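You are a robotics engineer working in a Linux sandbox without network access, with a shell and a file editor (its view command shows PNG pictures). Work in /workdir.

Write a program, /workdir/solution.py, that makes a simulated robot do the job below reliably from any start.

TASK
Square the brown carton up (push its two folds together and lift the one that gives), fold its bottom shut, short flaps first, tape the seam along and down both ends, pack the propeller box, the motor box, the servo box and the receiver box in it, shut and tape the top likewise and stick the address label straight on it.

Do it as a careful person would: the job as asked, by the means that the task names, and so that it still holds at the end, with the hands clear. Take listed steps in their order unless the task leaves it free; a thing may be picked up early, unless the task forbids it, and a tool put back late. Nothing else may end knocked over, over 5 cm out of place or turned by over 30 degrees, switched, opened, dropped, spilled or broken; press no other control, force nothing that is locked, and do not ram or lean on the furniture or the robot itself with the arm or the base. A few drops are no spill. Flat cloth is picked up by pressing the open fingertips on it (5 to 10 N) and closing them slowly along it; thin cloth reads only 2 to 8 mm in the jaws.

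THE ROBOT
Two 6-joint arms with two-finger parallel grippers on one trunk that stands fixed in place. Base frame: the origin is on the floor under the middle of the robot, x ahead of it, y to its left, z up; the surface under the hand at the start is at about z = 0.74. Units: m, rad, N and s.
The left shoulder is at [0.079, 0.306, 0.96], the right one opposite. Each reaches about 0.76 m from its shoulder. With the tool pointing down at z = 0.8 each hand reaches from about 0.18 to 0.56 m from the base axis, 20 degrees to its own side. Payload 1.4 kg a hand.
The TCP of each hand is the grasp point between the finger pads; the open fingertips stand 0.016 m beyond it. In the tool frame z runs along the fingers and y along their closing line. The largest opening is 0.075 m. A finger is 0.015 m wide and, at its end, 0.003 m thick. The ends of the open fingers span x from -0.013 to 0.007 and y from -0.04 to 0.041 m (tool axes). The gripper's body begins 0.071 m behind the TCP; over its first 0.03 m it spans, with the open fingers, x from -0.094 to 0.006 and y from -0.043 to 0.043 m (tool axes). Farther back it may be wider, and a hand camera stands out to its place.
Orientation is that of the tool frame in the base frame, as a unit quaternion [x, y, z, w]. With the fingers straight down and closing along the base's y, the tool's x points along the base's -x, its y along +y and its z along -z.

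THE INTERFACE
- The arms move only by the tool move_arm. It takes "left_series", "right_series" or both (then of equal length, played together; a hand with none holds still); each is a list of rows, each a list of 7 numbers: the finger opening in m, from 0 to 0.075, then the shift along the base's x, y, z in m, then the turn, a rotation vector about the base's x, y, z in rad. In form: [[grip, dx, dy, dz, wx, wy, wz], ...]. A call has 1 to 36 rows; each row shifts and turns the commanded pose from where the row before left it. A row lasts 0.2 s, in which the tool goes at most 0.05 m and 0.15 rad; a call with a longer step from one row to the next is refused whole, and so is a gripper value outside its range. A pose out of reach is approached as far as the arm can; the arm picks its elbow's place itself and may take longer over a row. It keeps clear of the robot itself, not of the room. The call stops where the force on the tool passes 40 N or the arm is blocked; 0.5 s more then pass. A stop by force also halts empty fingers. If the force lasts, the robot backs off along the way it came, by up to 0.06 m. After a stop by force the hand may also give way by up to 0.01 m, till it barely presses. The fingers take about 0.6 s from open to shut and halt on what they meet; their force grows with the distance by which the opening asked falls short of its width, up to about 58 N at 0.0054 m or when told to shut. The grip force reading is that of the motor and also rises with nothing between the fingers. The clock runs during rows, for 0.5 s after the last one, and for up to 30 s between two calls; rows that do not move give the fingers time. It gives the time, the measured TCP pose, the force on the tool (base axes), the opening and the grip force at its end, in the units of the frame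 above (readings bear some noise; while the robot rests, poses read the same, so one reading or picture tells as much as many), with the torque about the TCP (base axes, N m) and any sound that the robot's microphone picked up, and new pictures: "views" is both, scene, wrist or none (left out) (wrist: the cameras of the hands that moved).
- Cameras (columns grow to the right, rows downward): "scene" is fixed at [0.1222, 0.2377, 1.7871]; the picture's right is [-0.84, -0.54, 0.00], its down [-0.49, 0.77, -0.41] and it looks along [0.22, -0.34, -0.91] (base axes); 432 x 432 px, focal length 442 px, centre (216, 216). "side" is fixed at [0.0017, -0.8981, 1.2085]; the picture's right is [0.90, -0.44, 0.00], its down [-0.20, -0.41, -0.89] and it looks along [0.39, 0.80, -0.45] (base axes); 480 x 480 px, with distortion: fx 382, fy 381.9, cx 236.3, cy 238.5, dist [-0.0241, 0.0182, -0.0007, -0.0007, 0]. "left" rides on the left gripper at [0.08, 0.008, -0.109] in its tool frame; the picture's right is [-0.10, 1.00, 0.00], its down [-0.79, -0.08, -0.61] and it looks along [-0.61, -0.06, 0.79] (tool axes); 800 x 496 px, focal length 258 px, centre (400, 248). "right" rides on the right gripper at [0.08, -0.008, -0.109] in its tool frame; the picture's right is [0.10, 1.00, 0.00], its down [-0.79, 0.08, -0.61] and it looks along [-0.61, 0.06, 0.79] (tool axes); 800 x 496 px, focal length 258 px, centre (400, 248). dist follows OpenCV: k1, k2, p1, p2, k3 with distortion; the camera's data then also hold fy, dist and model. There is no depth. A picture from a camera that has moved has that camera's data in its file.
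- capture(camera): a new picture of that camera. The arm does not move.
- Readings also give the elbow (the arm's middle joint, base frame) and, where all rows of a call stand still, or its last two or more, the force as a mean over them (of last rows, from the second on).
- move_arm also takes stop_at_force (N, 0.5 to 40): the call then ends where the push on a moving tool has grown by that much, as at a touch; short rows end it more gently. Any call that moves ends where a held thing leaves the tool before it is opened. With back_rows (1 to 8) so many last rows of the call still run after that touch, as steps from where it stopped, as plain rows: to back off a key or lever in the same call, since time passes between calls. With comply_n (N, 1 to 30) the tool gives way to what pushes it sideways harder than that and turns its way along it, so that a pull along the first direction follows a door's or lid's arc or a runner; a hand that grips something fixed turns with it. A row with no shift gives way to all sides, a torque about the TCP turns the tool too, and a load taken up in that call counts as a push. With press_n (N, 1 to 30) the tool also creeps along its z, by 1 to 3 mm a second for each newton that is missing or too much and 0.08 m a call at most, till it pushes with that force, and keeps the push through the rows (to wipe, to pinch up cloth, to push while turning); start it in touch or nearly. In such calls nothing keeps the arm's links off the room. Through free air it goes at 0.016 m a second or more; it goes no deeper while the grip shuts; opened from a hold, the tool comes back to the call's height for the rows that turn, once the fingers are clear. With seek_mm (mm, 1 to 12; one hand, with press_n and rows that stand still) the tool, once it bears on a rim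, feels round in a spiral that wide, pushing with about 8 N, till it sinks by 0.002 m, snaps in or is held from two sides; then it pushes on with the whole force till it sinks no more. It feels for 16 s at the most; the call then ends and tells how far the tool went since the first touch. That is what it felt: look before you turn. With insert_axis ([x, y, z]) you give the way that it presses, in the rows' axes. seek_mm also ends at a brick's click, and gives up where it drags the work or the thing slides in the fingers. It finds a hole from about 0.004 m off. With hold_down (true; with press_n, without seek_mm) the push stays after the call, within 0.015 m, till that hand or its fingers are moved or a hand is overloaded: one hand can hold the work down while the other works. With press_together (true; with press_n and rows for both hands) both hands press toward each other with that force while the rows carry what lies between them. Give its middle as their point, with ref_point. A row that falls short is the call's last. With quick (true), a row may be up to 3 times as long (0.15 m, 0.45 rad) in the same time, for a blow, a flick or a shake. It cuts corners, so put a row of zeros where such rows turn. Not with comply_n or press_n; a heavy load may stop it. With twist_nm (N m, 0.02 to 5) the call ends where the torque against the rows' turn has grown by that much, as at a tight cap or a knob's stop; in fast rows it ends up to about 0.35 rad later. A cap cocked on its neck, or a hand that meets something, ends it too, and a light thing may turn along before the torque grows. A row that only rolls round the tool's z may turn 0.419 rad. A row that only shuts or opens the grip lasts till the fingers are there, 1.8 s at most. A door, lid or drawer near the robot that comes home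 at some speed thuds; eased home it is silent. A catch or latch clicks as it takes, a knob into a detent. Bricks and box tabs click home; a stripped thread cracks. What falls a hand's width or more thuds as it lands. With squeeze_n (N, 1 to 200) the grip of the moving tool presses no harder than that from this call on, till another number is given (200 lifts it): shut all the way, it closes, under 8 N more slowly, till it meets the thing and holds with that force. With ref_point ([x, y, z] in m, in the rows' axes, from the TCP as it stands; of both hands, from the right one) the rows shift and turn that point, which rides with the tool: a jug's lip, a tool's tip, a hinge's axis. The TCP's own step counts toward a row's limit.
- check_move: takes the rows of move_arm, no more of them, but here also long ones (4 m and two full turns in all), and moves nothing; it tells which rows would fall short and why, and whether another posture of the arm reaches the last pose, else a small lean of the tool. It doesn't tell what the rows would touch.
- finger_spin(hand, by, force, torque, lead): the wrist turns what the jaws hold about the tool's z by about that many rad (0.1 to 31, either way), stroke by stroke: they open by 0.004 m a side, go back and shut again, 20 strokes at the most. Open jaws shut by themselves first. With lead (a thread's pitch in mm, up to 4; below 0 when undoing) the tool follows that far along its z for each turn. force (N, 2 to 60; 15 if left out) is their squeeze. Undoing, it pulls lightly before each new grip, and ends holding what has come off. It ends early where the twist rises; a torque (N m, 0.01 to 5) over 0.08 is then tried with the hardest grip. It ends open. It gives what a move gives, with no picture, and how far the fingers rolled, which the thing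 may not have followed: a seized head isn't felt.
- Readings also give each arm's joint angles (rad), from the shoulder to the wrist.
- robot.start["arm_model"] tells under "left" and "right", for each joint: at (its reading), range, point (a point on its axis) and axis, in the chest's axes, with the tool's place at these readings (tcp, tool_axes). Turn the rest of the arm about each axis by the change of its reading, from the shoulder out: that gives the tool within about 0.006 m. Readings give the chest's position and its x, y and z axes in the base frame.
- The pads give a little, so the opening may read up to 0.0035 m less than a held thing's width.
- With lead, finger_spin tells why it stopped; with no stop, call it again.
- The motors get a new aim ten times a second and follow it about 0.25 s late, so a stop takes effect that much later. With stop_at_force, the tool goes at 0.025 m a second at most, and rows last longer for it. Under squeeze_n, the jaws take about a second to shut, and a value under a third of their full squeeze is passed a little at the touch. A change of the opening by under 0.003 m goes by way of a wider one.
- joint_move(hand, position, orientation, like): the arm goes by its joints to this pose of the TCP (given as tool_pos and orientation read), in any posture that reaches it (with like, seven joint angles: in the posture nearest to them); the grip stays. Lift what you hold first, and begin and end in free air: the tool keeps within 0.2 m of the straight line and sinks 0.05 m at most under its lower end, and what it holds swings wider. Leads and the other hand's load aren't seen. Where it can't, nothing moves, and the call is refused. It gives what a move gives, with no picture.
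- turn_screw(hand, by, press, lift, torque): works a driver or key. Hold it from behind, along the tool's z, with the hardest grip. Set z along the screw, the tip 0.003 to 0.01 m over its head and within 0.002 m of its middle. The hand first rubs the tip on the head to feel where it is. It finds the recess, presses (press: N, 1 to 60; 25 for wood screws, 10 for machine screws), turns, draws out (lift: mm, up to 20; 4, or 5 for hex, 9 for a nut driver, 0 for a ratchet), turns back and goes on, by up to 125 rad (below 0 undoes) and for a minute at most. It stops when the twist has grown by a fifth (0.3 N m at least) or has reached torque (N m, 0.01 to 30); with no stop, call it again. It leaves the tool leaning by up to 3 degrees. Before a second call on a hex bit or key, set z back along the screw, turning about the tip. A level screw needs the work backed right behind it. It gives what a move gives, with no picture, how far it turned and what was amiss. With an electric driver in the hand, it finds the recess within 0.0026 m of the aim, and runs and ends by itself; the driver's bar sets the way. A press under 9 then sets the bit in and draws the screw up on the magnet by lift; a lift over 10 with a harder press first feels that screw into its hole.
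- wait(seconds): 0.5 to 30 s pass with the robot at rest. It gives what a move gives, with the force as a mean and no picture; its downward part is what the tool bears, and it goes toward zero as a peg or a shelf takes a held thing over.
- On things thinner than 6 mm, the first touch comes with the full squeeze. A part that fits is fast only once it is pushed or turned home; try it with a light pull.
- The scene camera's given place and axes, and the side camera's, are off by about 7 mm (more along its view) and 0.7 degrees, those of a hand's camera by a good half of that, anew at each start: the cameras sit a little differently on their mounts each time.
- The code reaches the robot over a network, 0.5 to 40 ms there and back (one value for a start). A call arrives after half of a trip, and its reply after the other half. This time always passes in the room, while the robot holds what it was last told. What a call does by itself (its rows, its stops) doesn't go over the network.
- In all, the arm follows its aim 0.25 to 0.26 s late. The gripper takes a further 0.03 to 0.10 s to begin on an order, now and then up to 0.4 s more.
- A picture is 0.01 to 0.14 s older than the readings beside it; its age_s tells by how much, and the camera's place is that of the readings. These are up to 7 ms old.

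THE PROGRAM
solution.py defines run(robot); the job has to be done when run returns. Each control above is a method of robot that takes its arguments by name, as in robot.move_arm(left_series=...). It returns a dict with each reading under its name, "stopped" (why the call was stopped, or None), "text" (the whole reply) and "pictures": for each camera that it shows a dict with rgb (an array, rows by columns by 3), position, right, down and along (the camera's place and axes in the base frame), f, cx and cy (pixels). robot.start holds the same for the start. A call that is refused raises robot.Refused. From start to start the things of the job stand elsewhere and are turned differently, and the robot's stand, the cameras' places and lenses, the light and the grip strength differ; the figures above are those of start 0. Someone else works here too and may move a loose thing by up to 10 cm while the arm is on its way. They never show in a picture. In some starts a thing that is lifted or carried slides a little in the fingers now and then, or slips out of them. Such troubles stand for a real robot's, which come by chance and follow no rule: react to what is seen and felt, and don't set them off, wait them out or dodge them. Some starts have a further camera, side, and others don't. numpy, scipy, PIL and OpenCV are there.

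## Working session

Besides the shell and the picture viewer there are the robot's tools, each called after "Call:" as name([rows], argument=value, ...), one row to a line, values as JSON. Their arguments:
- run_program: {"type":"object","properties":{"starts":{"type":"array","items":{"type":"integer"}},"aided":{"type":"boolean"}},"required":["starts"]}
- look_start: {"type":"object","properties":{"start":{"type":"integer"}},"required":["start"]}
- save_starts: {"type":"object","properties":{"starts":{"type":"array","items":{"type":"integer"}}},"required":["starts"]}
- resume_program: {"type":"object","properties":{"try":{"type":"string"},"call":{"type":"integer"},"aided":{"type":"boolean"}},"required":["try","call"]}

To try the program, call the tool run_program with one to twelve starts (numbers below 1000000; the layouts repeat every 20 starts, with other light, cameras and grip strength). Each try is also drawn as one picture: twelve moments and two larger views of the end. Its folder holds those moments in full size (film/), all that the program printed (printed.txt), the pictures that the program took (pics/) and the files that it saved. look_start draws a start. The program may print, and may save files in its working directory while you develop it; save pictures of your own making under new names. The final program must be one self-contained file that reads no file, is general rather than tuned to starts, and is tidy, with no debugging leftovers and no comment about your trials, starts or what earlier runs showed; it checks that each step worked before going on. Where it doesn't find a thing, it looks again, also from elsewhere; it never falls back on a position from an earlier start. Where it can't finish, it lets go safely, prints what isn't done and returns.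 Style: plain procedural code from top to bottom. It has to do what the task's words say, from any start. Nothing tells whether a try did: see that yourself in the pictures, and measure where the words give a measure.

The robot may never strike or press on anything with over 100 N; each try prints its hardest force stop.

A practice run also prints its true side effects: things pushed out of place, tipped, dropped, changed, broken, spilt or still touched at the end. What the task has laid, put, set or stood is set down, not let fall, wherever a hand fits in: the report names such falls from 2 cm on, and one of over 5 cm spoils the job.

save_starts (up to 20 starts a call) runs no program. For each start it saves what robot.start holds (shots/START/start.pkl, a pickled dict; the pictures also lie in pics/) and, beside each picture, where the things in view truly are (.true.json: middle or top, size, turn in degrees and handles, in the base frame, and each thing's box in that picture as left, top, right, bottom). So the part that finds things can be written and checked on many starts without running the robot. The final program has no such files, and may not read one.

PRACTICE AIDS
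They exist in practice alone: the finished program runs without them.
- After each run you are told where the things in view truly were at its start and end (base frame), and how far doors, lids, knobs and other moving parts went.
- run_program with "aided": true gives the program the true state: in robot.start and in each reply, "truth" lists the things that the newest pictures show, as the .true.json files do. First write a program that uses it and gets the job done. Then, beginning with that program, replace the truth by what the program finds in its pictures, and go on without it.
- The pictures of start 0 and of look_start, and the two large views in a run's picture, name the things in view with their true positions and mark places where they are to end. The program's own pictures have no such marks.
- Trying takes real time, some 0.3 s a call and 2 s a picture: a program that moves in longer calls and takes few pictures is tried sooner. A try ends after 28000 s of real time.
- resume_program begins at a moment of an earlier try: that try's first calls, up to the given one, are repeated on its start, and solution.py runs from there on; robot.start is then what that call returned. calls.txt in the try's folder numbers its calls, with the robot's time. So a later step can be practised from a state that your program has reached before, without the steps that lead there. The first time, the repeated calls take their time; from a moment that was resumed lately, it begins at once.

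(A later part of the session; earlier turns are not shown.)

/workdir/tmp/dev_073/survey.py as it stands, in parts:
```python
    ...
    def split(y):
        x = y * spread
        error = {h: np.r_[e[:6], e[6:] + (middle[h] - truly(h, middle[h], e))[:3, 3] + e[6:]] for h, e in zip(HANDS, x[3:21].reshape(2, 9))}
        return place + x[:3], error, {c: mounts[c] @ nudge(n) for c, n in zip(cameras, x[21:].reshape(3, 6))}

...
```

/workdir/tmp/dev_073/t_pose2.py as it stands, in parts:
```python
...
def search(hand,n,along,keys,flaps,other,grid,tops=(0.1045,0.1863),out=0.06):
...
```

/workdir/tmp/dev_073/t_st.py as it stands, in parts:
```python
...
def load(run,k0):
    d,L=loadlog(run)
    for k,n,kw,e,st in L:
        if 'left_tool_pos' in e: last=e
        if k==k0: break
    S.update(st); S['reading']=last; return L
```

```bash
cd /workdir/dev; cat dry.py; cat build.py; cat G; cat D
```

```text
"""dry.py LAYOUT...: the whole job against a robot that tracks perfectly, with faked vision."""
import sys,os,time,pickle,traceback
sys.path.insert(0,'/workdir/dev')
import numpy as np, build
from t_lay import LAY
np.set_printoptions(precision=3,suppress=True,linewidth=200)
LEAF=pickle.load(open('/workdir/tmp/leaf.pkl','rb'))
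GUN={11:dict(centre=[0.325,-0.469],yaw=4)}
VERB=os.environ.get('V')
def dry(n,seed=0):
    G={}; exec(compile(build.joined(True).replace('-0.003 < sunk < 0.012','True'),'lib','exec'),G); globals().update({k:v for k,v in G.items() if not k.startswith('__')})
    K,th=LAY[n]; rng=np.random.default_rng(n+100*seed); true={}
    for name in BOXES: t=th[name]; true[name]=frame(*t['centre'][:2],np.radians(t['yaw']))
    t=th['address label']; true['label']=frame(*t['centre'][:2],np.radians(t['yaw']+90))
    t=th.get('red tape gun') or GUN.get(n); true['gun']=frame(*t['centre'][:2],np.radians(t['yaw'])) if t and not seed else K@frame(rng.uniform(-0.03,0.05),rng.uniform(-0.34,-0.275),np.radians(rng.uniform(-16,10)),0)
    start=pickle.load(open(f'/workdir/shots/{n}/start.pkl','rb')); notes={}; out=[]
    def where_():
        return '<'.join([f.name for f in traceback.extract_stack() if f.filename=='lib' and f.name not in('run','attempt','play','go','go_both','<lambda>','<genexpr>','<dictcomp>','<listcomp>')][::-1][:3])
    class Fake:
        Refused=KeyboardInterrupt
        def __init__(s): s.start=start; s.r={k:v for k,v in start.items() if k!='pictures'}; s.r.update(stopped=None,text=''); s.T={h:as_read(h,start) for h in HANDS}; s.calls=0
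        def move_arm(s,**kw):
            w=where_(); s.calls+=1
            for i in range(max(len(kw.get(h+'_series',[])) for h in HANDS)):
                B={}
                for h in HANDS:
                    if h+'_series' in kw:
                        row=kw[h+'_series'][i]; s.T[h]=pose(s.T[h][:3,3]+row[1:4],turn(row[4:])@s.T[h][:3,:3]); g=row[0]
                        if g<0.005 and h in S['held']: g=s.r[h+'_finger_gap']
                        elif g<0.005 and w.startswith('take'):
                            name=sys._getframe(3).f_locals['name']; g=BOXES[name][1][1] if name in BOXES else 0.022
                        elif g<0.005: g=0.002
                        s.r[h+'_finger_gap']=g
                    q,room=joints(h,s.T[h]); B[h]=P,r=balls(h,q,s.r[h+'_finger_gap'])
                    if h+'_series' not in kw: continue
                    def low(k,v): notes[(w,h[0],k)]=min(notes.get((w,h[0],k),1),v)
                    if room<0.02: low('J%d'%np.minimum(q-LIMITS[:,0],LIMITS[:,1]-q).argmin(),room)
                    for name,bl in S['world'].items():
                        if name=='carton' and not any(k in w.split('<')[0] for k in('travel','take','release','lower','put','peel')) or name in BOXES and w.startswith(('take','settle<take','put')) or name=='gun' and w.startswith(('take','settle<take','put')) or name=='label' and 'peel' in w: continue
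                        d=clearance(bl)(P)-r
                        if name=='table':
                            d[len(d)-11-len(S['load'][h]):-11]=1
                            if 'fold' in w or 'drag' in w or 'bend_over' in w: d[[0,1,12,13]]=1
                        if d.min()<(0.004 if name!='carton' else -0.003): low(name,d.min())
                d=(np.linalg.norm(B['left'][0][:,None]-B['right'][0],axis=2)-B['left'][1][:,None]-B['right'][1]).min()
                if d<0.004: notes[(w,'b','arms')]=min(notes.get((w,'b','arms'),1),d)
            for h in HANDS:
                s.r[h+'_tool_pos']=list(s.T[h][:3,3]); s.r[h+'_orientation']=list(Rotation.from_matrix(s.T[h][:3,:3]).as_quat())
            s.r['t']+=0.5+0.2*(i+1); return dict(s.r)
        def joint_move(s,**kw): return dict(s.r)
        def wait(s,seconds): s.r['t']+=seconds; return dict(s.r)
    def survey():
        go_both([parking("left")],[parking("right")],{h:OPEN for h in HANDS})
        S['edges0']=np.vstack([__import__('scipy.spatial').spatial.ConvexHull(apply(frame(*LEAF[n][:2],-13*DEGREE),[[x,y,0] for x in(-0.467,0.15) for y in(-0.45,0.47)])[:,:2]).equations,[1,0,-0.71]]); S['world']['unseen']=[block(np.eye(4),(0,-2,TABLE),(2,2,TABLE+0.085))]; S['world']['leaflet']=[block(frame(*LEAF[n])@pose(0*X,rot(Y,30)),(-0.005,-0.215,0),(0.2,0.215,0.305))]; return place_of(K),[]
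    def spot(name,views,near,span):
        if span==0.02: return False
        if name in S['things']: true[name]=S['things'][name][0]
        note(name,true[name],BOXES[name][1] if name in BOXES else None); return True
    def fit_carton(views,x,search): return x,1,0
    real=G['require']
    def require(c,m):
        if 'roller' not in m and 'fold does' not in m: real(c,m)
    def dbg(*a):
        if a[0]=='pitch': out.append(str(a[1]).replace(' ',''))
        if a[0]=='move': out.append(f'{a[1][:3]}:{a[2][0]}{a[3]}->{np.round(a[4][:2]*1e3).astype(int)}{np.degrees(a[4][2]):.0f}')
        if a[0]=='trouble' and os.environ.get('STOP'):
            pickle.dump({k:v for k,v in S.items() if k!='robot'},open('/workdir/tmp/S.pkl','wb')); tb=sys.exc_info()[2]
            while tb.tb_next:
                tb=tb.tb_next; print(tb.tb_frame.f_code.co_name,tb.tb_lineno,{k:v for k,v in tb.tb_frame.f_locals.items() if k in('hand','name','hold','T','q','room','grip','goal')})
            print(*out,sys.exc_info()[1],flush=True); os._exit(0)
        if a[0]=='trouble': out.append('TROUBLE '+traceback.format_exc().strip().splitlines()[-1]+' @'+'<'.join([f.name for f in traceback.extract_tb(sys.exc_info()[2])][::-1][:5]))
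        if a[0]=='carton':
            for name,(T,size) in S['things'].items():
                if name in S['world']:
                    d=clearance(S['world']['carton'])(apply(T,footprint(name,size))).min()
                    if d<0.008: notes[(where_(),'c',name)]=d
            d=clearance(S['world']['stand']+S['world']['leaflet'])(carton_faces(S['carton']).reshape(-1,3)).min()
            if d<0.015 and shear()<80: notes[(where_(),'c','room')]=d
    put0=G['release']
    def stowed(name): return name not in S['world'] and name not in [v[0] for v in S['held'].values()]
    G.update(table_edges=lambda v:S['edges0'],check_things=lambda v:0,check_grip=lambda:0,survey=survey,spot=spot,look=lambda *a:None,fit_carton=fit_carton,check_unmoved=lambda:0,require=require,taped=lambda:flaps().min()>85,in_carton=stowed,label_on_carton=lambda:label_place(),print=lambda *a:0)
    DBG[0]=dbg; t0=time.time(); F=Fake(); G['run'](F)
    print(f'== {n} t={F.r["t"]:.0f} calls={F.calls} cpu={time.time()-t0:.0f}',*out,flush=True)
    return notes
if __name__=='__main__':
    allnotes={}
    for a in sys.argv[1:]:
        try:
            for k,v in dry(int(a)%20,int(a)//20).items(): allnotes.setdefault(k,[]).append((a,v))
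        except Exception: print(a,traceback.format_exc()[-500:]); break
    for k,v in allnotes.items(): print(*k,' '.join(f'{a}:{x*(100 if k[2][0]=="J" else 1000):.0f}' for a,x in v))
"""build.py [final | dev [RUN CALL [extra.py]]]: join the library into /workdir/solution.py."""
import sys,re
D='/workdir/dev/'
PARTS=[('core','Geometry and the arms'),('cam','Cameras'),('body',None),('motion','Moving'),('plan','Finding a free way'),('fit','Fitting outlines to pictures'),
       ('survey','Calibrating on the flat carton'),('see','Finding the things'),('carry','Picking up and putting down'),('handle','Opening and turning the carton'),
       ('flaps','Folding the flaps'),('tape','Taping'),('pack','Packing'),('label','The label'),('main','The job')]
def joined(debug):
    out=''
    for name,title in PARTS:
        s=open(D+name+'.py').read()
        s=re.sub(r'^from (%s) import \*\n'%'|'.join(p[0] for p in PARTS),'',s,flags=re.M).strip('\n')
        if not debug: s=re.sub(r'^ *DBG.*\n?','',s+'\n',flags=re.M).rstrip('\n')
        out+=('\n\n\n' if out else '')+(f'# {title}\n\n' if title and out else '')+s
    return out+'\n'
if __name__=='__main__':
    if sys.argv[1]=='final': s=joined(False)
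    else:
        s=joined(True)+'\n\n'+open(D+'wrap.py').read()
        if len(sys.argv)>2: s+=f'\nRESUME=({sys.argv[2]!r},{int(sys.argv[3])})\n' if sys.argv[2]!='-' else ''
        if len(sys.argv)>4: s+='\n'+open(sys.argv[4]).read()
    compile(s,'solution','exec'); open('/workdir/solution.py','w').write(s); print(len(s.splitlines()),'lines')
#!/bin/bash
# G RUN_startK [from [to]] : summary lines, or everything between two calls
f=$(ls -d /workdir/runs/*$1 | tail -1)/log.txt
if [ -z "$2" ]; then awk '/^#/{n=substr($1,2)} /^==|^  > |Trouble|STOP|!|backing/ && !/> (roll|carry|room|bare)/{print (substr($0,1,1)=="#"?"":n) $0}' $f | cut -c1-210
else awk -v a=$2 -v b=${3:-99999} '/^#/{n=substr($1,2)+0} n>=a&&n<=b' $f | grep -v " pic " | cut -c1-210; fi
#!/bin/bash
# D "layouts" "layouts": two dry runs side by side
cd /workdir/dev; export OMP_NUM_THREADS=1 OPENBLAS_NUM_THREADS=1
python3 dry.py $1 > ../tmp/d1.txt 2>&1 & python3 dry.py $2 > ../tmp/d2.txt 2>&1; wait
cat ../tmp/d1.txt ../tmp/d2.txt | grep "^==" | cut -c1-420; cat ../tmp/d1.txt ../tmp/d2.txt | grep -v "^==" | sort | cut -c1-150
```

```bash
cd /workdir/dev; cat > t_h2.py <<'E'
import pickle,numpy as np
np.set_printoptions(precision=0,suppress=True,linewidth=200)
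n=0
for f in ('h1','h2'):
    for run,k,step,H in pickle.load(open(f'../tmp/{f}.pkl','rb')):
        if len(H)<2: continue
        n+=1
        m=[sh+10*(A[:,0]-A[:,1]-A[:,2]).sum() for x,y,sh,A in H]
        b=int(np.argmax(m)); o=sorted(m)[-2]
        if b!=0 or m[b]-o<0.06: print(run,k,step,b,[(np.degrees(y[3:8]).round(),round(sh,2),round(mm,2)) for (x,y,sh,A),mm in zip(H,m)])
print(n)
E
python3 t_h2.py | cut -c1-260; cat ed.py; ./G 073_start97 | grep -n -i "tape\|Trouble" | head -30
```

```text
071_start61 144 1 0 [(array([87., -1., -1.,  1., -0.]), np.float64(0.91), np.float64(3.19)), (array([87., -1., -1.,  1., -0.]), np.float64(0.91), np.float64(3.19))]
071_start61 718 10 0 [(array([ 3., 90., 90., 90., 90.]), np.float64(0.84), np.float64(2.58)), (array([ 3., 50., 41., 87., 87.]), np.float64(0.86), np.float64(2.53))]
071_start62 787 10 0 [(array([ 3., 90., 90., 90., 90.]), np.float64(0.91), np.float64(2.71)), (array([ 3., 46., 41., 86., 87.]), np.float64(0.9), np.float64(2.65))]
071_start66 704 10 0 [(array([ 3., 90., 90., 90., 90.]), np.float64(0.85), np.float64(2.53)), (array([ 3., 79., 54., 88., 87.]), np.float64(0.85), np.float64(2.51))]
071_start69 119 1 1 [(array([88., -2., -1., -0., -0.]), np.float64(0.92), np.float64(3.94)), (array([88., -2., -1., -0., -0.]), np.float64(0.93), np.float64(3.95))]
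071_start69 329 5 0 [(array([-2., 90., 90., 90., 90.]), np.float64(0.72), np.float64(2.66)), (array([-2., 76., 69., 83., 90.]), np.float64(0.68), np.float64(2.6))]
071_start71 144 1 1 [(array([87., -1., -1.,  1.,  0.]), np.float64(0.97), np.float64(3.78)), (array([87., -1., -1.,  1.,  0.]), np.float64(0.97), np.float64(3.78))]
071_start71 376 5 0 [(array([-2., 90., 90., 90., 90.]), np.float64(0.71), np.float64(2.72)), (array([-2., 49., 68., 94., 86.]), np.float64(0.75), np.float64(2.71))]
071_start71 747 10 0 [(array([ 3., 90., 90., 90., 90.]), np.float64(0.79), np.float64(2.49)), (array([ 3., 46., 41., 86., 86.]), np.float64(0.8), np.float64(2.45))]
071_start72 693 10 0 [(array([ 3., 90., 90., 90., 90.]), np.float64(0.8), np.float64(2.5)), (array([ 3., 59., 52., 87., 87.]), np.float64(0.83), np.float64(2.49))]
073_start80 177 1 0 [(array([87., -0., -1.,  0.,  1.]), np.float64(0.97), np.float64(3.8)), (array([87., -0., -1.,  0.,  1.]), np.float64(0.97), np.float64(3.79))]
073_start80 244 1 1 [(array([84., -1., -0.,  3., -0.]), np.float64(0.95), np.float64(3.86)), (array([84., -2., -0., 10., -0.]), np.float64(0.96), np.float64(3.87))]
073_start83 306 5 0 [(array([-1., 90., 90., 90., 90.]), np.float64(0.73), np.float64(3.07)), (array([-1., 83., 73., 84., 84.]), np.float64(0.7), np.float64(3.04))]
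073_start83 725 10 0 [(array([ 3., 90., 90., 90., 90.]), np.float64(0.8), np.float64(2.52)), (array([ 3., 62., 69., 88., 87.]), np.float64(0.79), np.float64(2.49))]
073_start84 361 5 0 [(array([-2., 90., 90., 90., 90.]), np.float64(0.85), np.float64(3.11)), (array([-2., 83., 78., 85., 85.]), np.float64(0.85), np.float64(3.1))]
073_start87 153 1 1 [(array([87., -1., -1.,  0.,  0.]), np.float64(0.96), np.float64(4.02)), (array([87., -1., -1.,  0.,  0.]), np.float64(0.97), np.float64(4.02))]
073_start87 759 10 0 [(array([ 3., 90., 90., 90., 90.]), np.float64(0.88), np.float64(2.53)), (array([ 3., 77., 80., 88., 88.]), np.float64(0.88), np.float64(2.52))]
073_start88 641 8 0 [(array([ 3.,  2., -1., 60., 79.]), np.float64(0.77), np.float64(2.77)), (array([ 3., -2., -1.,  7.,  6.]), np.float64(0.84), np.float64(2.73))]
073_start93 127 1 0 [(array([87., -1., -1.,  0.,  0.]), np.float64(0.94), np.float64(3.93)), (array([87., -1., -1., 10.,  1.]), np.float64(0.94), np.float64(3.93))]
073_start95 307 5 0 [(array([-2., 90., 90., 90., 90.]), np.float64(0.69), np.float64(2.95)), (array([-2., 60., 57., 86., 85.]), np.float64(0.7), np.float64(2.92))]
073_start95 702 10 1 [(array([ 3., 90., 90., 90., 90.]), np.float64(0.81), np.float64(2.56)), (array([ 3., 64., 67., 88., 87.]), np.float64(0.82), np.float64(2.56))]
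073_start96 685 10 0 [(array([ 3., 90., 90., 90., 90.]), np.float64(0.8), np.float64(2.44)), (array([ 3., 77., 37., 87., 86.]), np.float64(0.81), np.float64(2.41))]
073_start97 658 10 0 [(array([ 3., 90., 90., 90., 90.]), np.float64(0.84), np.float64(2.48)), (array([ 3., 76., 77., 87., 87.]), np.float64(0.8), np.float64(2.43))]
073_start98 660 9 2 [(array([ 3., 54., 53., 88., 88.]), np.float64(0.22), np.float64(1.32)), (array([ 3., -0., 88., 88., 88.]), np.float64(0.08), np.float64(1.13)), (array([ 3.,  0., 57., 88., 88.]), np.float64(0.19), np.float64(1.34)), (array([ 3.,  1.,  4., 
228
import re
def sub(f,a,b,n=1):
    s=open(f).read(); assert s.count(a)>=1,(f,a); open(f,'w').write(s.replace(a,b) if n==0 else s.replace(a,b,n))
def cut(f,name,new=''):
    s=open(f).read(); m=re.search(r'^def %s\(.*?(?=^\S|\Z)'%name,s,flags=re.M|re.S); new=new.strip('\n')+'\n\n\n' if new else ''
    open(f,'w').write((s[:m.start()]+new+s[m.end():]).rstrip('\n')+'\n'); return m.group(0).rstrip('\n')+'\n\n\n'
31:206== MARK 5 tape the bottom: call 206 t=389 wall 483 cpu 62
35:#224 t=423 roll<tape_on R e=24,-25,-3 a=15 F=6,-9,-5 g=21.8  !['rip']
36:226  > show tape starts mid 0.385 -0.153 0.136 yaw -56 tilt 90 BB=90 FB=90 LB=91 LW=88 RB=91
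37:#228 t=426 roll<tape_on R e=24,-25,-5 a=15 F=5,-6,-7 g=21.9  !['rip']
38:#229 t=427 roll<tape_on R e=18,-20,-1 a=11 F=6,-6,-4 g=21.9  !['rip']
39:#231 t=429 roll<tape_on R e=17,-18,-1 a=9 F=3,-4,-2 g=21.9  !['rip']
40:#235 t=436 roll<tape_on R e=9,1,25 a=6 F=3,-0,5 g=21.8  !['rip, rip']
41:#236 t=437 roll<tape_on R e=10,1,27 a=7 F=2,0,7 g=21.8  !['rip']
42:#239 t=446 roll<tape_off R e=6,2,23 a=5 F=1,-0,6 g=21.8  !['rip, rip, rip']
43:#240 t=450 roll<tape_off R e=2,-6,1 a=5 F=1,-2,2 g=21.8  !['rip, rip']
44:#245 t=460 roll<tape_off R e=1,-5,2 a=5 F=0,-3,0 g=21.8  !['rip']
45:#246 t=461 roll<tape_off R e=1,-5,1 a=5 F=0,-4,0 g=21.8  !['rip']
46:#250 t=466 roll<tape_off R e=-8,29,3 a=17 F=-4,6,-2 g=21.9  !['rip']
47:#252 t=468 roll<tape_off R e=-9,30,6 a=17 F=-5,8,2 g=21.9  !['rip']
48:254  > show tape down mid 0.385 -0.153 0.136 yaw -56 tilt 90 BB=90 FB=90 LB=91 LW=88 RB=91
49:#259 t=481 roll<tape_off R e=-1,1,-7 a=1 F=0,-0,-6 g=21.9  !['snap']
51:280  > taped [0. 0. 1.] 1.0
52:280  > taped [-0.551  0.835  0.   ] 1.0
53:280  > taped [ 0.551 -0.835 -0.   ] None
54:283  > taped [ 0.551 -0.835 -0.   ] 1.0
93:582== MARK 10 tape the top: call 582 t=1109 wall 1619 cpu 283
97:#602 t=1145 roll<tape_on R e=20,-25,1 a=16 F=3,-8,-6 g=21.8  !['rip, snap, rip']
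98:604  > show tape starts mid 0.393 -0.153 0.052 yaw -62 tilt 90 BT=90 FT=90 LT=90 LW=88 RB=90 RT=90
99:#605 t=1146 roll<tape_on R e=21,-25,-1 a=16 F=4,-7,-7 g=21.9  !['snap, rip']
100:#607 t=1148 roll<tape_on R e=15,-19,5 a=10 F=4,-8,-4 g=21.9  !['rip']
101:#608 t=1149 roll<tape_on R e=14,-18,3 a=9 F=3,-5,-4 g=21.9  !['rip']
102:#612 t=1157 roll<tape_on R e=8,1,25 a=5 F=2,-1,5 g=21.8  !['rip, rip']
103:#613 t=1158 roll<tape_on R e=9,1,27 a=6 F=2,-1,5 g=21.8  !['rip']
104:#616 t=1167 roll<tape_off R e=4,1,17 a=3 F=0,-1,3 g=21.8  !['rip, rip, rip']
105:#617 t=1171 roll<tape_off R e=-0,-6,-0 a=5 F=1,-4,3 g=21.8  !['rip, rip']
```

```bash
cd /workdir/dev; ./G 073_start97 616 636 | cut -c1-200; echo; ./G 073_start97 239 260 | cut -c1-200
```

```text
#616 t=1167 roll<tape_off R e=4,1,17 a=3 F=0,-1,3 g=21.8  !['rip, rip, rip']
  > roll (0.02, 0.10800000000000001, 0, 60, 9) [-0.003  0.015  0.116] [0.007 0.    0.   ]
#617 t=1171 roll<tape_off R e=-0,-6,-0 a=5 F=1,-4,3 g=21.8  !['rip, rip']
  > roll (0.08, 0.10800000000000001, 0, 36, 8) [0.001 0.081 0.114] [0.006 0.    0.   ]
#618 t=1175 travel<hover L e=-7,2,2 a=1 F=-4,2,-1 g=0.0 
#619 t=1176 settle<hover L e=-5,0,3 a=1 F=-4,2,-1 g=0.0 
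#620 t=1176 settle<hover L e=-4,-0,4 a=1 F=0,-0,2 g=0.0 
#621 t=1180 press_down<tape_off L e=3,-29,36 a=11 F=3,-1,20 g=0.0 
#622 t=1181 roll<tape_off R e=-0,-3,3 a=4 F=-0,-4,2 g=21.8  !['rip']
  > roll (0.095, 0.10800000000000001, 0, 36, 8) [0.005 0.101 0.114] [ 0.003 -0.001  0.   ]
#623 t=1182 roll<tape_off R e=-0,-2,3 a=3 F=0,-3,1 g=21.8 
  > roll (0.11549999999999999, 0.10800000000000001, 0, 36, 7, -0.002) [0.003 0.122 0.114] [ 0.001 -0.001  0.   ]
#624 t=1183 roll<tape_off R e=-1,1,-1 a=1 F=-1,-2,-4 g=21.8 
  > roll (0.1235, 0.10800000000000001, 0, 36, 7, -0.002) [0.003 0.142 0.103] [-0.    -0.001  0.   ]
#625 t=1184 roll<tape_off R e=-4,4,3 a=2 F=-5,1,3 g=21.8  !['rip']
  > roll (0.1235, np.float64(0.07800321808337426), 90, 36, 0, 0.004) [0.002 0.138 0.093] [-0.001  0.     0.   ]
#626 t=1186 roll<tape_off R e=-9,38,18 a=15 F=-10,12,10 g=21.8 
  > roll (0.1235, np.float64(0.07400321808337428), 90, 36, 8) [0.01  0.129 0.093] [-0.007  0.    -0.015]
#627 t=1187 roll<tape_off R e=-6,37,17 a=12 F=-5,11,9 g=21.8 
  > roll (0.1235, np.float64(0.06200321808337427), 90, 36, 8) [0.005 0.117 0.092] [-0.01   0.    -0.015]
#628 t=1188 roll<tape_off R e=-8,40,18 a=11 F=-8,13,12 g=21.8 
  > roll (0.1235, np.float64(0.050003218083374275), 90, 36, 8) [0.003 0.115 0.09 ] [-0.012  0.    -0.015]
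  > show tape down mid 0.402 -0.166 0.052 yaw -59 tilt 90 BT=90 FT=90 LT=90 LW=88 RT=90
#631 t=1190 roll<tape_off R e=-2,11,15 a=10 F=-3,6,10 g=22.1 
  > roll (0.1235, np.float64(0.050003218083374275), 90, 36, 0, 0.004) [0.002 0.123 0.085] [-0.013  0.    -0.015]
#632 t=1192 let_up<tape_off L e=0,-0,-0 a=1 F=-0,-0,-2 g=0.0 
#633 t=1195 travel<park L e=2,-1,1 a=1 F=2,0,1 g=0.0 
#634 t=1199 roll<tape_off R e=-3,3,-0 a=2 F=1,3,-4 g=22.0  !['snap']
  > roll (0.1235, np.float64(0.050003218083374275), 90, 66, 1) [-0.007  0.132  0.045] [-0.009  0.    -0.015]
#635 t=1201 roll<tape_off R e=-1,0,-4 a=1 F=0,1,-6 g=22.0 
  > roll (0.1235, 0.168, 90, 70, 0, 0.06) [-0.003  0.197  0.161] [-0.007  0.    -0.015]
#636 t=1212 travel<hover R e=-10,-1,-1 a=3 F=-0,0,-4 g=22.0 

#239 t=446 roll<tape_off R e=6,2,23 a=5 F=1,-0,6 g=21.8  !['rip, rip, rip']
  > roll (0.02, 0.1895, 0, 60, 9) [-0.003  0.017  0.2  ] [0.002 0.    0.   ]
#240 t=450 roll<tape_off R e=2,-6,1 a=5 F=1,-2,2 g=21.8  !['rip, rip']
  > roll (0.08, 0.1895, 0, 36, 8) [-0.003  0.078  0.197] [0.004 0.    0.   ]
#241 t=454 travel<hover L e=-4,4,2 a=1 F=-2,2,0 g=0.0 
#242 t=454 settle<hover L e=-3,1,3 a=1 F=-4,1,-2 g=0.0 
#243 t=455 settle<hover L e=-3,1,2 a=1 F=1,-0,2 g=0.0 
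#244 t=458 press_down<tape_off L e=7,-32,39 a=13 F=2,-0,23 g=0.0 
#245 t=460 roll<tape_off R e=1,-5,2 a=5 F=0,-3,0 g=21.8  !['rip']
  > roll (0.095, 0.1895, 0, 36, 8) [0.    0.098 0.197] [0.004 0.002 0.   ]
#246 t=461 roll<tape_off R e=1,-5,1 a=5 F=0,-4,0 g=21.8  !['rip']
  > roll (0.11549999999999999, 0.1895, 0, 36, 7, -0.002) [0.001 0.117 0.197] [0.003 0.002 0.   ]
#247 t=462 roll<tape_off R e=1,-3,2 a=4 F=-1,-2,1 g=21.8 
  > roll (0.1235, 0.1895, 0, 36, 7, -0.002) [0.002 0.128 0.197] [0.002 0.002 0.   ]
#248 t=463 roll<tape_off R e=-0,1,-3 a=1 F=0,-3,-4 g=21.8 
  > roll (0.1315, 0.1895, 0, 36, 7, -0.002) [0.005 0.153 0.182] [-0.001  0.002  0.   ]
#249 t=464 roll<tape_off R e=-2,4,-7 a=3 F=0,-0,-3 g=21.8 
  > roll (0.1235, np.float64(0.16142837246395844), 90, 36, 0, 0.004) [0.    0.142 0.162] [-0.001  0.     0.   ]
#250 t=466 roll<tape_off R e=-8,29,3 a=17 F=-4,6,-2 g=21.9  !['rip']
  > roll (0.1235, np.float64(0.15742837246395844), 90, 36, 8) [0.002 0.134 0.164] [-0.003  0.    -0.001]
#251 t=467 roll<tape_off R e=-8,29,5 a=17 F=-6,9,1 g=21.9 
  > roll (0.1235, np.float64(0.14542837246395843), 90, 36, 8) [0.002 0.133 0.155] [-0.003  0.    -0.001]
#252 t=468 roll<tape_off R e=-9,30,6 a=17 F=-5,8,2 g=21.9  !['rip']
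  > roll (0.1235, np.float64(0.13342837246395844), 90, 36, 8) [0.001 0.132 0.144] [-0.004  0.    -0.001]
  > show tape down mid 0.385 -0.153 0.136 yaw -56 tilt 90 BB=90 FB=90 LB=91 LW=88 RB=91
#255 t=470 roll<tape_off R e=-2,4,-4 a=2 F=-0,-1,-4 g=21.9 
  > roll (0.1235, np.float64(0.13342837246395844), 90, 36, 0, 0.004) [-0.002  0.138  0.139] [-0.003  0.    -0.001]
#256 t=472 let_up<tape_off L e=0,-1,-0 a=1 F=1,-0,-2 g=0.0 
#257 t=475 travel<park L e=3,0,1 a=1 F=2,0,0 g=0.0 
#258 t=479 roll<tape_off R e=-1,1,-6 a=1 F=-0,3,-3 g=21.9 
  > roll (0.1235, np.float64(0.13342837246395844), 90, 66, 1) [0.002 0.126 0.142] [-0.004  0.    -0.001]
#259 t=481 roll<tape_off R e=-1,1,-7 a=1 F=0,-0,-6 g=21.9  !['snap']
  > roll (0.1235, 0.2495, 90, 70, 0, 0.06) [0.001 0.196 0.256] [-0.005  0.    -0.001]
#260 t=492 travel<hover R e=-9,-1,-2 a=3 F=-1,-1,-4 g=21.8 
```

```bash
cd /workdir/dev; cat > t_roll.py <<'E'
import re,glob,sys
for f in sorted(glob.glob('/workdir/runs/0[67][0-9]_start*/log.txt')):
    if int(f.split('/')[3][:3])<int(sys.argv[1]): continue
    L=[l for l in open(f) if l.startswith('  > roll')]
    for i,l in enumerate(L):
        l=l.replace('np.float64(','').replace('), 90',', 90')
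        if re.search(r', 90, 36, 0, 0.004\)',l) and i+3<len(L) and ', 90, 36, 8)' in L[i+1]:
            out=[]
            for m in L[i:i+4]:
                m=m.replace('np.float64(','').replace('), 90',', 90')
                t=[float(v) for v in re.search(r'\((.*?)\)',m).group(1).split(',')]; n=[float(v) for v in re.search(r'\[(.*?)\]',m).group(1).split()]
                out.append(f'y{n[1]*1e3:.0f} dz{(n[2]-t[1])*1e3:3.0f}')
            print(f.split('/')[3],'top' if t[1]<0.1 else 'bot',' | '.join(out))
E
python3 t_roll.py 71
```

```text
071_start61 bot y141 dz  2 | y134 dz  3 | y128 dz  8 | y128 dz  9
071_start61 top y145 dz  1 | y137 dz  1 | y136 dz  5 | y137 dz  6
071_start62 bot y142 dz  2 | y133 dz  3 | y125 dz 12 | y125 dz 13
071_start62 top y143 dz  3 | y135 dz  3 | y134 dz  7 | y134 dz  8
071_start65 bot y142 dz  2 | y133 dz  4 | y127 dz 10 | y127 dz 10
071_start65 top y143 dz -1 | y135 dz  5 | y132 dz 11 | y131 dz 11
071_start66 bot y139 dz  1 | y131 dz  2 | y129 dz  6 | y130 dz  7
071_start66 top y140 dz -0 | y132 dz  3 | y131 dz  7 | y131 dz  6
071_start69 bot y141 dz  0 | y133 dz  2 | y129 dz  7 | y129 dz  6
071_start69 top y142 dz -1 | y135 dz -1 | y134 dz  4 | y134 dz  5
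071_start71 bot y144 dz  0 | y135 dz  4 | y129 dz 11 | y129 dz 11
071_start71 top y146 dz  0 | y138 dz  1 | y137 dz  7 | y137 dz  7
071_start72 bot y140 dz  2 | y132 dz  2 | y125 dz  9 | y125 dz  9
071_start72 top y143 dz -0 | y136 dz  3 | y135 dz  6 | y135 dz  7
071_start74 bot y141 dz  0 | y130 dz  3 | y128 dz  8 | y128 dz  8
071_start74 top y144 dz -2 | y136 dz  3 | y135 dz  8 | y135 dz  8
071_start75 bot y141 dz  3 | y134 dz  1 | y133 dz  5 | y133 dz  5
073_start83 bot y142 dz  1 | y134 dz  4 | y132 dz  7 | y129 dz  9
073_start83 top y143 dz -1 | y137 dz  0 | y136 dz  5 | y136 dz  6
073_start84 bot y143 dz -0 | y131 dz  3 | y129 dz  9 | y129 dz 10
073_start84 top y144 dz  0 | y136 dz  2 | y135 dz  7 | y135 dz  8
073_start87 bot y140 dz  1 | y131 dz  3 | y131 dz  8 | y123 dz  9
073_start87 top y140 dz -1 | y133 dz  4 | y132 dz  8 | y131 dz  8
073_start88 bot y141 dz -3 | y133 dz  3 | y126 dz 10 | y126 dz  9
073_start90 bot y141 dz  0 | y132 dz  3 | y131 dz  8 | y127 dz 10
073_start90 top y143 dz -0 | y134 dz  4 | y133 dz  9 | y133 dz  9
073_start93 bot y141 dz -1 | y132 dz  3 | y125 dz 10 | y125 dz 10
073_start93 top y140 dz -1 | y131 dz  2 | y130 dz  6 | y130 dz  7
073_start95 bot y142 dz  2 | y135 dz  4 | y128 dz  8 | y129 dz  9
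073_start95 top y145 dz -1 | y137 dz  1 | y136 dz  4 | y136 dz  6
073_start96 bot y141 dz -0 | y135 dz  1 | y128 dz  8 | y128 dz  8
073_start96 top y147 dz -3 | y141 dz -1 | y140 dz  3 | y140 dz  4
073_start97 bot y142 dz  1 | y134 dz  7 | y133 dz 10 | y132 dz 11
073_start97 top y138 dz 15 | y129 dz 19 | y117 dz 30 | y115 dz 40
073_start97 top y141 dz  0 | y128 dz  6 | y128 dz 10 | y127 dz 11
073_start98 bot y141 dz  2 | y134 dz  2 | y125 dz 12 | y124 dz 12
073_start99 bot y142 dz  2 | y135 dz  2 | y128 dz  6 | y128 dz  7
073_start99 top y139 dz 15 | y122 dz 16 | y120 dz 25 | y109 dz 35
```

```bash
cd /workdir/dev; ./G 073_start99 | grep -n "tape down"; ls ../runs/073_start99/ | grep -v scene | grep "p6" | tr '\n' ' '; cat mont.py; cat wrap.py
```

```text
48:255  > show tape down mid 0.392 -0.157 0.136 yaw -53 tilt 90 BB=90 FB=90 LB=91 LW=88 RB=90
108:645  > show tape down mid 0.397 -0.176 0.052 yaw -60 tilt 90 BB=90 BT=90 FB=90 FT=90 LT=90 LW=88 RT=90
p614_right.png p619_side.png p645_side.png p666_left.png p667_right.png p672_right.png p676_left.png p682_side.png p684_left.png p694_side.png """mont.py RUN cols width item...  item = number[:x0,y0,x1,y1] ; wrist pictures are turned by 180 degrees"""
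import sys,glob
from PIL import Image, ImageDraw
run=sorted(glob.glob(f"/workdir/runs/*{sys.argv[1]}"))[-1] if "start" in sys.argv[1] else sorted(glob.glob(f"/workdir/runs/{int(sys.argv[1]):03d}_*"))[0] if sys.argv[1].isdigit() else sorted(glob.glob("/workdir/runs/*"))[-1]
cols=int(sys.argv[2]); W=int(sys.argv[3]); ims=[]
items=sys.argv[4:]
if len(items)==1 and items[0].split(':')[0] in('scene','side','left','right','all'):
    cam,_,cr=items[0].partition(':')
    items=[f.split('/')[-1][:-4]+':'+cr for f in sorted(glob.glob(run+'/p[0-9]*.png')) if (cam=='all' or cam in f.split('/')[-1]) and 'p000' not in f]
for it in items:
    n,_,crop=it.partition(':')
    fs=sorted(glob.glob(f'{run}/p{int(n):03d}_*.png')) if n.isdigit() else sorted(glob.glob(f'{run}/pics/{n}*.png')+glob.glob(f'{run}/{n}*.png'))
    for f in fs:
        im=Image.open(f).convert('RGB')
        if im.width==800: im=im.rotate(180)
        if crop: im=im.crop([int(v) for v in crop.split(',')])
        im=im.resize((W,int(im.height*W/im.width)),Image.LANCZOS)
        ImageDraw.Draw(im).text((3,3),f.split('/')[-1][:-4],fill=(255,255,0)); ims.append(im)
ims=ims or [Image.new("RGB",(W,20))]
rows=[ims[i:i+cols] for i in range(0,len(ims),cols)]
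M=Image.new('RGB',(W*cols,sum(max(i.height for i in r) for r in rows))); y=0
for r in rows:
    for k,i in enumerate(r): M.paste(i,(k*W,y))
    y+=max(i.height for i in r)
M.save('/workdir/tmp/m.png'); print(M.size)
# ---- development wrapper ----
import pickle, time, sys, glob, traceback
np.set_printoptions(precision=3, suppress=True, linewidth=220)
RESUME=None; LAST=99; EXTRA=None
KNOWN=('stops so far','left_','right_','chest','truth','pictures','text','stopped','taken','left joints allow','right joints allow')
SKIP=('run','attempt','play','go','go_both','<lambda>','<genexpr>','<dictcomp>','<listcomp>','g','caller','dbg','look','pause')
TRUE={}
def caller(n=2): return '<'.join([f.name for f in traceback.extract_stack() if f.name not in SKIP][::-1][:n])
class Logged:
    def __init__(s, robot):
        s.r=robot; s.out=open('log.txt','w',buffering=1); s.std=sys.stdout; sys.stdout=s.out; s.start=robot.start; s.Refused=robot.Refused; s.n=0; s.t0=time.time()
    def keep(s,name,kw,r):
        e={k:v for k,v in r.items() if k!='pictures'}
        e['pictures']={c:{k:v for k,v in p.items() if k!='rgb'} for c,p in r.get('pictures',{}).items()}
        if 'truth' in r: TRUE.update({t['name']:dict(t,call=s.n) for t in r['truth']})
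        with open('log.pkl','ab') as f: pickle.dump((s.n,name,kw,e,{k:v for k,v in S.items() if k not in('robot','reading')}),f)
        for c,p in r.get('pictures',{}).items(): cv2.imwrite(f'p{s.n:03d}_{c}.png',p['rgb'][...,::-1],[cv2.IMWRITE_PNG_COMPRESSION,1])
    def __getattr__(s,name):
        f=getattr(s.r,name)
        def g(**kw):
            r=f(**kw); s.n+=1; s.keep(name,kw,r)
            if name=='capture': print(f'#{s.n} pic {kw["camera"]} {caller(1)}'); return r
            extra={k:v for k,v in r.items() if not (k=='t' or k.startswith(KNOWN))}
            out=f"#{s.n} t={r.get('t'):.0f} {caller()} "
            for h in HANDS:
                if h+'_series' in kw or kw.get('hand')==h:
                    T=truly(h,as_read(h,r),S['error'][h]); A=aimed(h)
                    out+=f"{h[0].upper()} e={','.join('%.0f'%v for v in (T[:3,3]-A[:3,3])*1000)} a={np.degrees(apart(A,T)[1]):.0f} F={','.join('%.0f'%v for v in r[h+'_force'])} g={r[h+'_finger_gap']*1e3:.1f} "
            if r.get('stopped'): out+=' STOP '+str(r['stopped']).replace('the force on the tool ','').replace('stopped in ','').split(';')[0][:90]
            if extra: out+=' !'+str(list(extra.values()))[:200]
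            print(out)
            return r
        return g
def true_carton(recent=4):
    T={k[13:]:t for k,t in TRUE.items() if k.startswith('brown carton') and t['call']>=S['robot'].n-recent}
    if not T: return ''
    out=''
    if '' in T and 'back wall' in T:
        f,b=np.array(T['']['centre']),np.array(T['back wall']['centre']); m=(f+b)/2; out+=f"mid {m[0]:.3f} {m[1]:.3f} {m[2]-TABLE:.3f} "
    if '' in T: out+=f"yaw {T['']['yaw']:.0f} tilt {T[''].get('tilt',0):.0f} "
    return out+' '.join(sorted(''.join(w[0] for w in k.split()[:2]).upper()+'=%.0f'%t['now'] for k,t in T.items() if 'now' in t and (abs(t['now'])>=1.5 if 'flap' in k else k=='left wall')))
def state(x): return f"{x[0]:.3f} {x[1]:.3f} yaw {np.degrees(x[2]):.1f} sh {np.degrees(x[3]):.0f} up {np.degrees(x[4:8]).round().astype(int)} lo {np.degrees(x[8:12]).round().astype(int)} {'L' if x[12]>.5 else ''}"
def dbg(tag,*a):
    if tag=='carton': print('  > carton',state(a[0]) if a[0] is not None else None,'share %.2f'%a[1],'| TRUE',true_carton())
    elif tag=='guess': print('    guess',state(a[0]),'->',state(a[1]),'%.2f'%a[2])
    elif tag=='spot':
        t=TRUE.get({'label':'address label','gun':'red tape gun'}.get(a[0],a[0])); e=''
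        if t:
            per={'label':180,'gun':360,'motor box':90}.get(a[0],180)
            e=f"| err {np.round((a[1][:2]-t['centre'][:2])*1e3)} {(np.degrees(a[1][2])-t['yaw']-90*(a[0]=='label')+per/2)%per-per/2:.0f} z {t['centre'][2]-TABLE:.3f} age {S['robot'].n-t['call']}"
        print('  > spot',a[0],a[1],'%.2f %.2f'%a[2:4],a[4],e)
    elif tag=='merit': pass
    elif tag=='show':
        for c in ('scene','side'):
            if c in S['mount']: S['robot'].capture(camera=c)
        print('  > show',a[0],true_carton(2))
    elif tag=='trouble':
        print('  > TROUBLE',sys.exc_info()[1],'@','<'.join([f.name for f in traceback.extract_tb(sys.exc_info()[2])][::-1][:6])); dbg('show','trouble')
        print(f'call {S["robot"].n} trouble:',str(sys.exc_info()[1])[:90],'@','<'.join([f.name for f in traceback.extract_tb(sys.exc_info()[2]) if f.name not in SKIP+('require',)][::-1][:3]),file=S['robot'].std)
    else: print('  >',tag,*[np.round(v,4) if isinstance(v,(float,np.floating)) else str(v).replace('\n','') for v in a])
def run(robot):
    L=Logged(robot); DBG[0]=dbg; first=0
    try:
        if RESUME:
            with open(glob.glob(f'/workdir/runs/{RESUME[0]}*')[0]+'/log.pkl','rb') as f:
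                while True:
                    e=pickle.load(f)
                    if e[0]==RESUME[1]: break
            S.update(e[4]); S.update(robot=L,reading=robot.start); L.n=RESUME[1]; first=S['step']
        else:
            begin(L); furnish(); S.update(packed=[], strips=[], tries=0, step=0)
        L.keep('start',{},robot.start)
        if EXTRA: return EXTRA()
        for k,(what,step,tries) in enumerate(STEPS):
            if first<=k<=LAST:
                S['step']=k; pause(0.5); print(f'== MARK {k} {what}: call {L.n} t={S["reading"]["t"]:.0f} wall {time.time()-L.t0:.0f} cpu {time.process_time():.0f}')
                if not attempt(step,tries):
                    print('NOT DONE',k,what,file=L.std); break
        attempt(let_go,2); attempt(return_label,2); dbg('show','end')
        print('end: call',L.n,'t',S['reading']['t'],'wall %.0f'%(time.time()-L.t0),true_carton(),file=L.std)
    except Exception:
        print(traceback.format_exc()); print(traceback.format_exc()[-900:],file=L.std)
```

```bash
cd /workdir/dev; python3 mont.py 073_start99 2 640 645:130,110,370,330 644:110,110,340,320
```

```text
(1280, 586)
```

View /workdir/tmp/m.png

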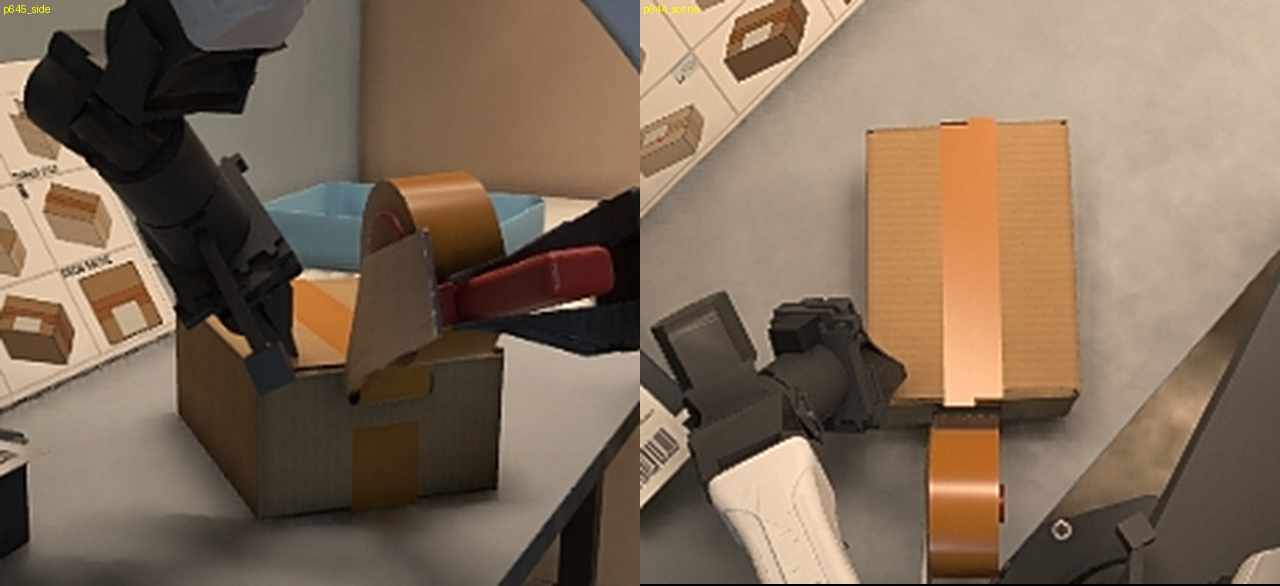

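```bash
cd /workdir/dev; python3 - <<'E'
s=open('t_roll.py').read().replace("for m in L[i:i+4]:","for m in L[i-2:i+2]:").replace("out.append(f'y{n[1]*1e3:.0f} dz{(n[2]-t[1])*1e3:3.0f}')","out.append(f't{t[0]*1e3:.0f} y{n[1]*1e3:.0f} dz{(n[2]-t[1])*1e3:3.0f}')")
open('t_roll2.py','w').write(s)
E
python3 t_roll2.py 66 | sort -t'|' -k2.8 | head -30
```

```text
070_start59 bot t95 y97 dz  7 | t115 y137 dz -8 | t124 y141 dz  2 | t124 y126 dz  5
073_start83 bot t115 y116 dz  9 | t124 y138 dz -1 | t124 y142 dz  1 | t124 y134 dz  4
073_start95 bot t115 y118 dz  7 | t124 y140 dz -2 | t124 y142 dz  2 | t124 y135 dz  4
073_start99 top t115 y124 dz  5 | t124 y140 dz -4 | t124 y139 dz 15 | t124 y122 dz 16
071_start71 bot t115 y121 dz 10 | t124 y142 dz  1 | t124 y144 dz  0 | t124 y135 dz  4
073_start97 top t115 y122 dz  6 | t124 y142 dz -5 | t124 y138 dz 15 | t124 y129 dz 19
070_start50 top t115 y120 dz  6 | t124 y142 dz -6 | t124 y141 dz  1 | t124 y133 dz  4
070_start53 bot t115 y120 dz 12 | t124 y143 dz -2 | t124 y141 dz  3 | t124 y133 dz  2
071_start65 bot t115 y118 dz  8 | t124 y143 dz -8 | t124 y142 dz  2 | t124 y133 dz  4
070_start50 bot t115 y123 dz  8 | t124 y144 dz -6 | t124 y141 dz  3 | t124 y133 dz  4
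073_start97 top t115 y120 dz  5 | t124 y144 dz-10 | t124 y141 dz  0 | t124 y128 dz  6
073_start87 top t115 y121 dz 10 | t124 y145 dz -4 | t124 y140 dz -1 | t124 y133 dz  4
071_start69 top t115 y122 dz  7 | t124 y145 dz -7 | t124 y142 dz -1 | t124 y135 dz -1
070_start48 bot t115 y120 dz  8 | t124 y146 dz -6 | t124 y142 dz -2 | t124 y134 dz  5
073_start93 top t115 y121 dz  8 | t124 y146 dz -7 | t124 y140 dz -1 | t124 y131 dz  2
071_start66 top t115 y121 dz  6 | t124 y146 dz-11 | t124 y140 dz -0 | t124 y132 dz  3
073_start88 bot t115 y122 dz  8 | t124 y147 dz -9 | t124 y141 dz -3 | t124 y133 dz  3
071_start65 top t115 y126 dz  5 | t124 y147 dz-10 | t124 y143 dz -1 | t124 y135 dz  5
070_start40 bot t115 y124 dz  8 | t124 y149 dz -6 | t124 y143 dz  3 | t124 y135 dz  3
069_start26 top t115 y124 dz  7 | t124 y149 dz -8 | t124 y139 dz  1 | t124 y130 dz  3
073_start90 bot t115 y121 dz  8 | t124 y149 dz-11 | t124 y141 dz  0 | t124 y132 dz  3
070_start57 top t115 y123 dz  5 | t124 y149 dz-11 | t124 y142 dz -3 | t124 y132 dz  4
073_start90 top t115 y123 dz  6 | t124 y149 dz-11 | t124 y143 dz -0 | t124 y134 dz  4
070_start44 bot t115 y124 dz  8 | t124 y150 dz -8 | t124 y142 dz  1 | t124 y135 dz  3
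070_start57 bot t115 y123 dz  8 | t124 y150 dz -9 | t124 y140 dz  0 | t124 y131 dz  6
073_start98 bot t124 y123 dz  7 | t132 y150 dz -9 | t124 y141 dz  2 | t124 y134 dz  2
070_start58 bot t124 y129 dz  5 | t132 y150 dz -9 | t124 y144 dz  2 | t124 y138 dz  2
070_start47 top t115 y124 dz  8 | t124 y151 dz -9 | t124 y140 dz  1 | t124 y132 dz  3
071_start62 top t124 y128 dz  6 | t132 y152 dz -8 | t124 y143 dz  3 | t124 y135 dz  3
071_start72 top t124 y129 dz  6 | t132 y152 dz -8 | t124 y143 dz -0 | t124 y136 dz  3
```

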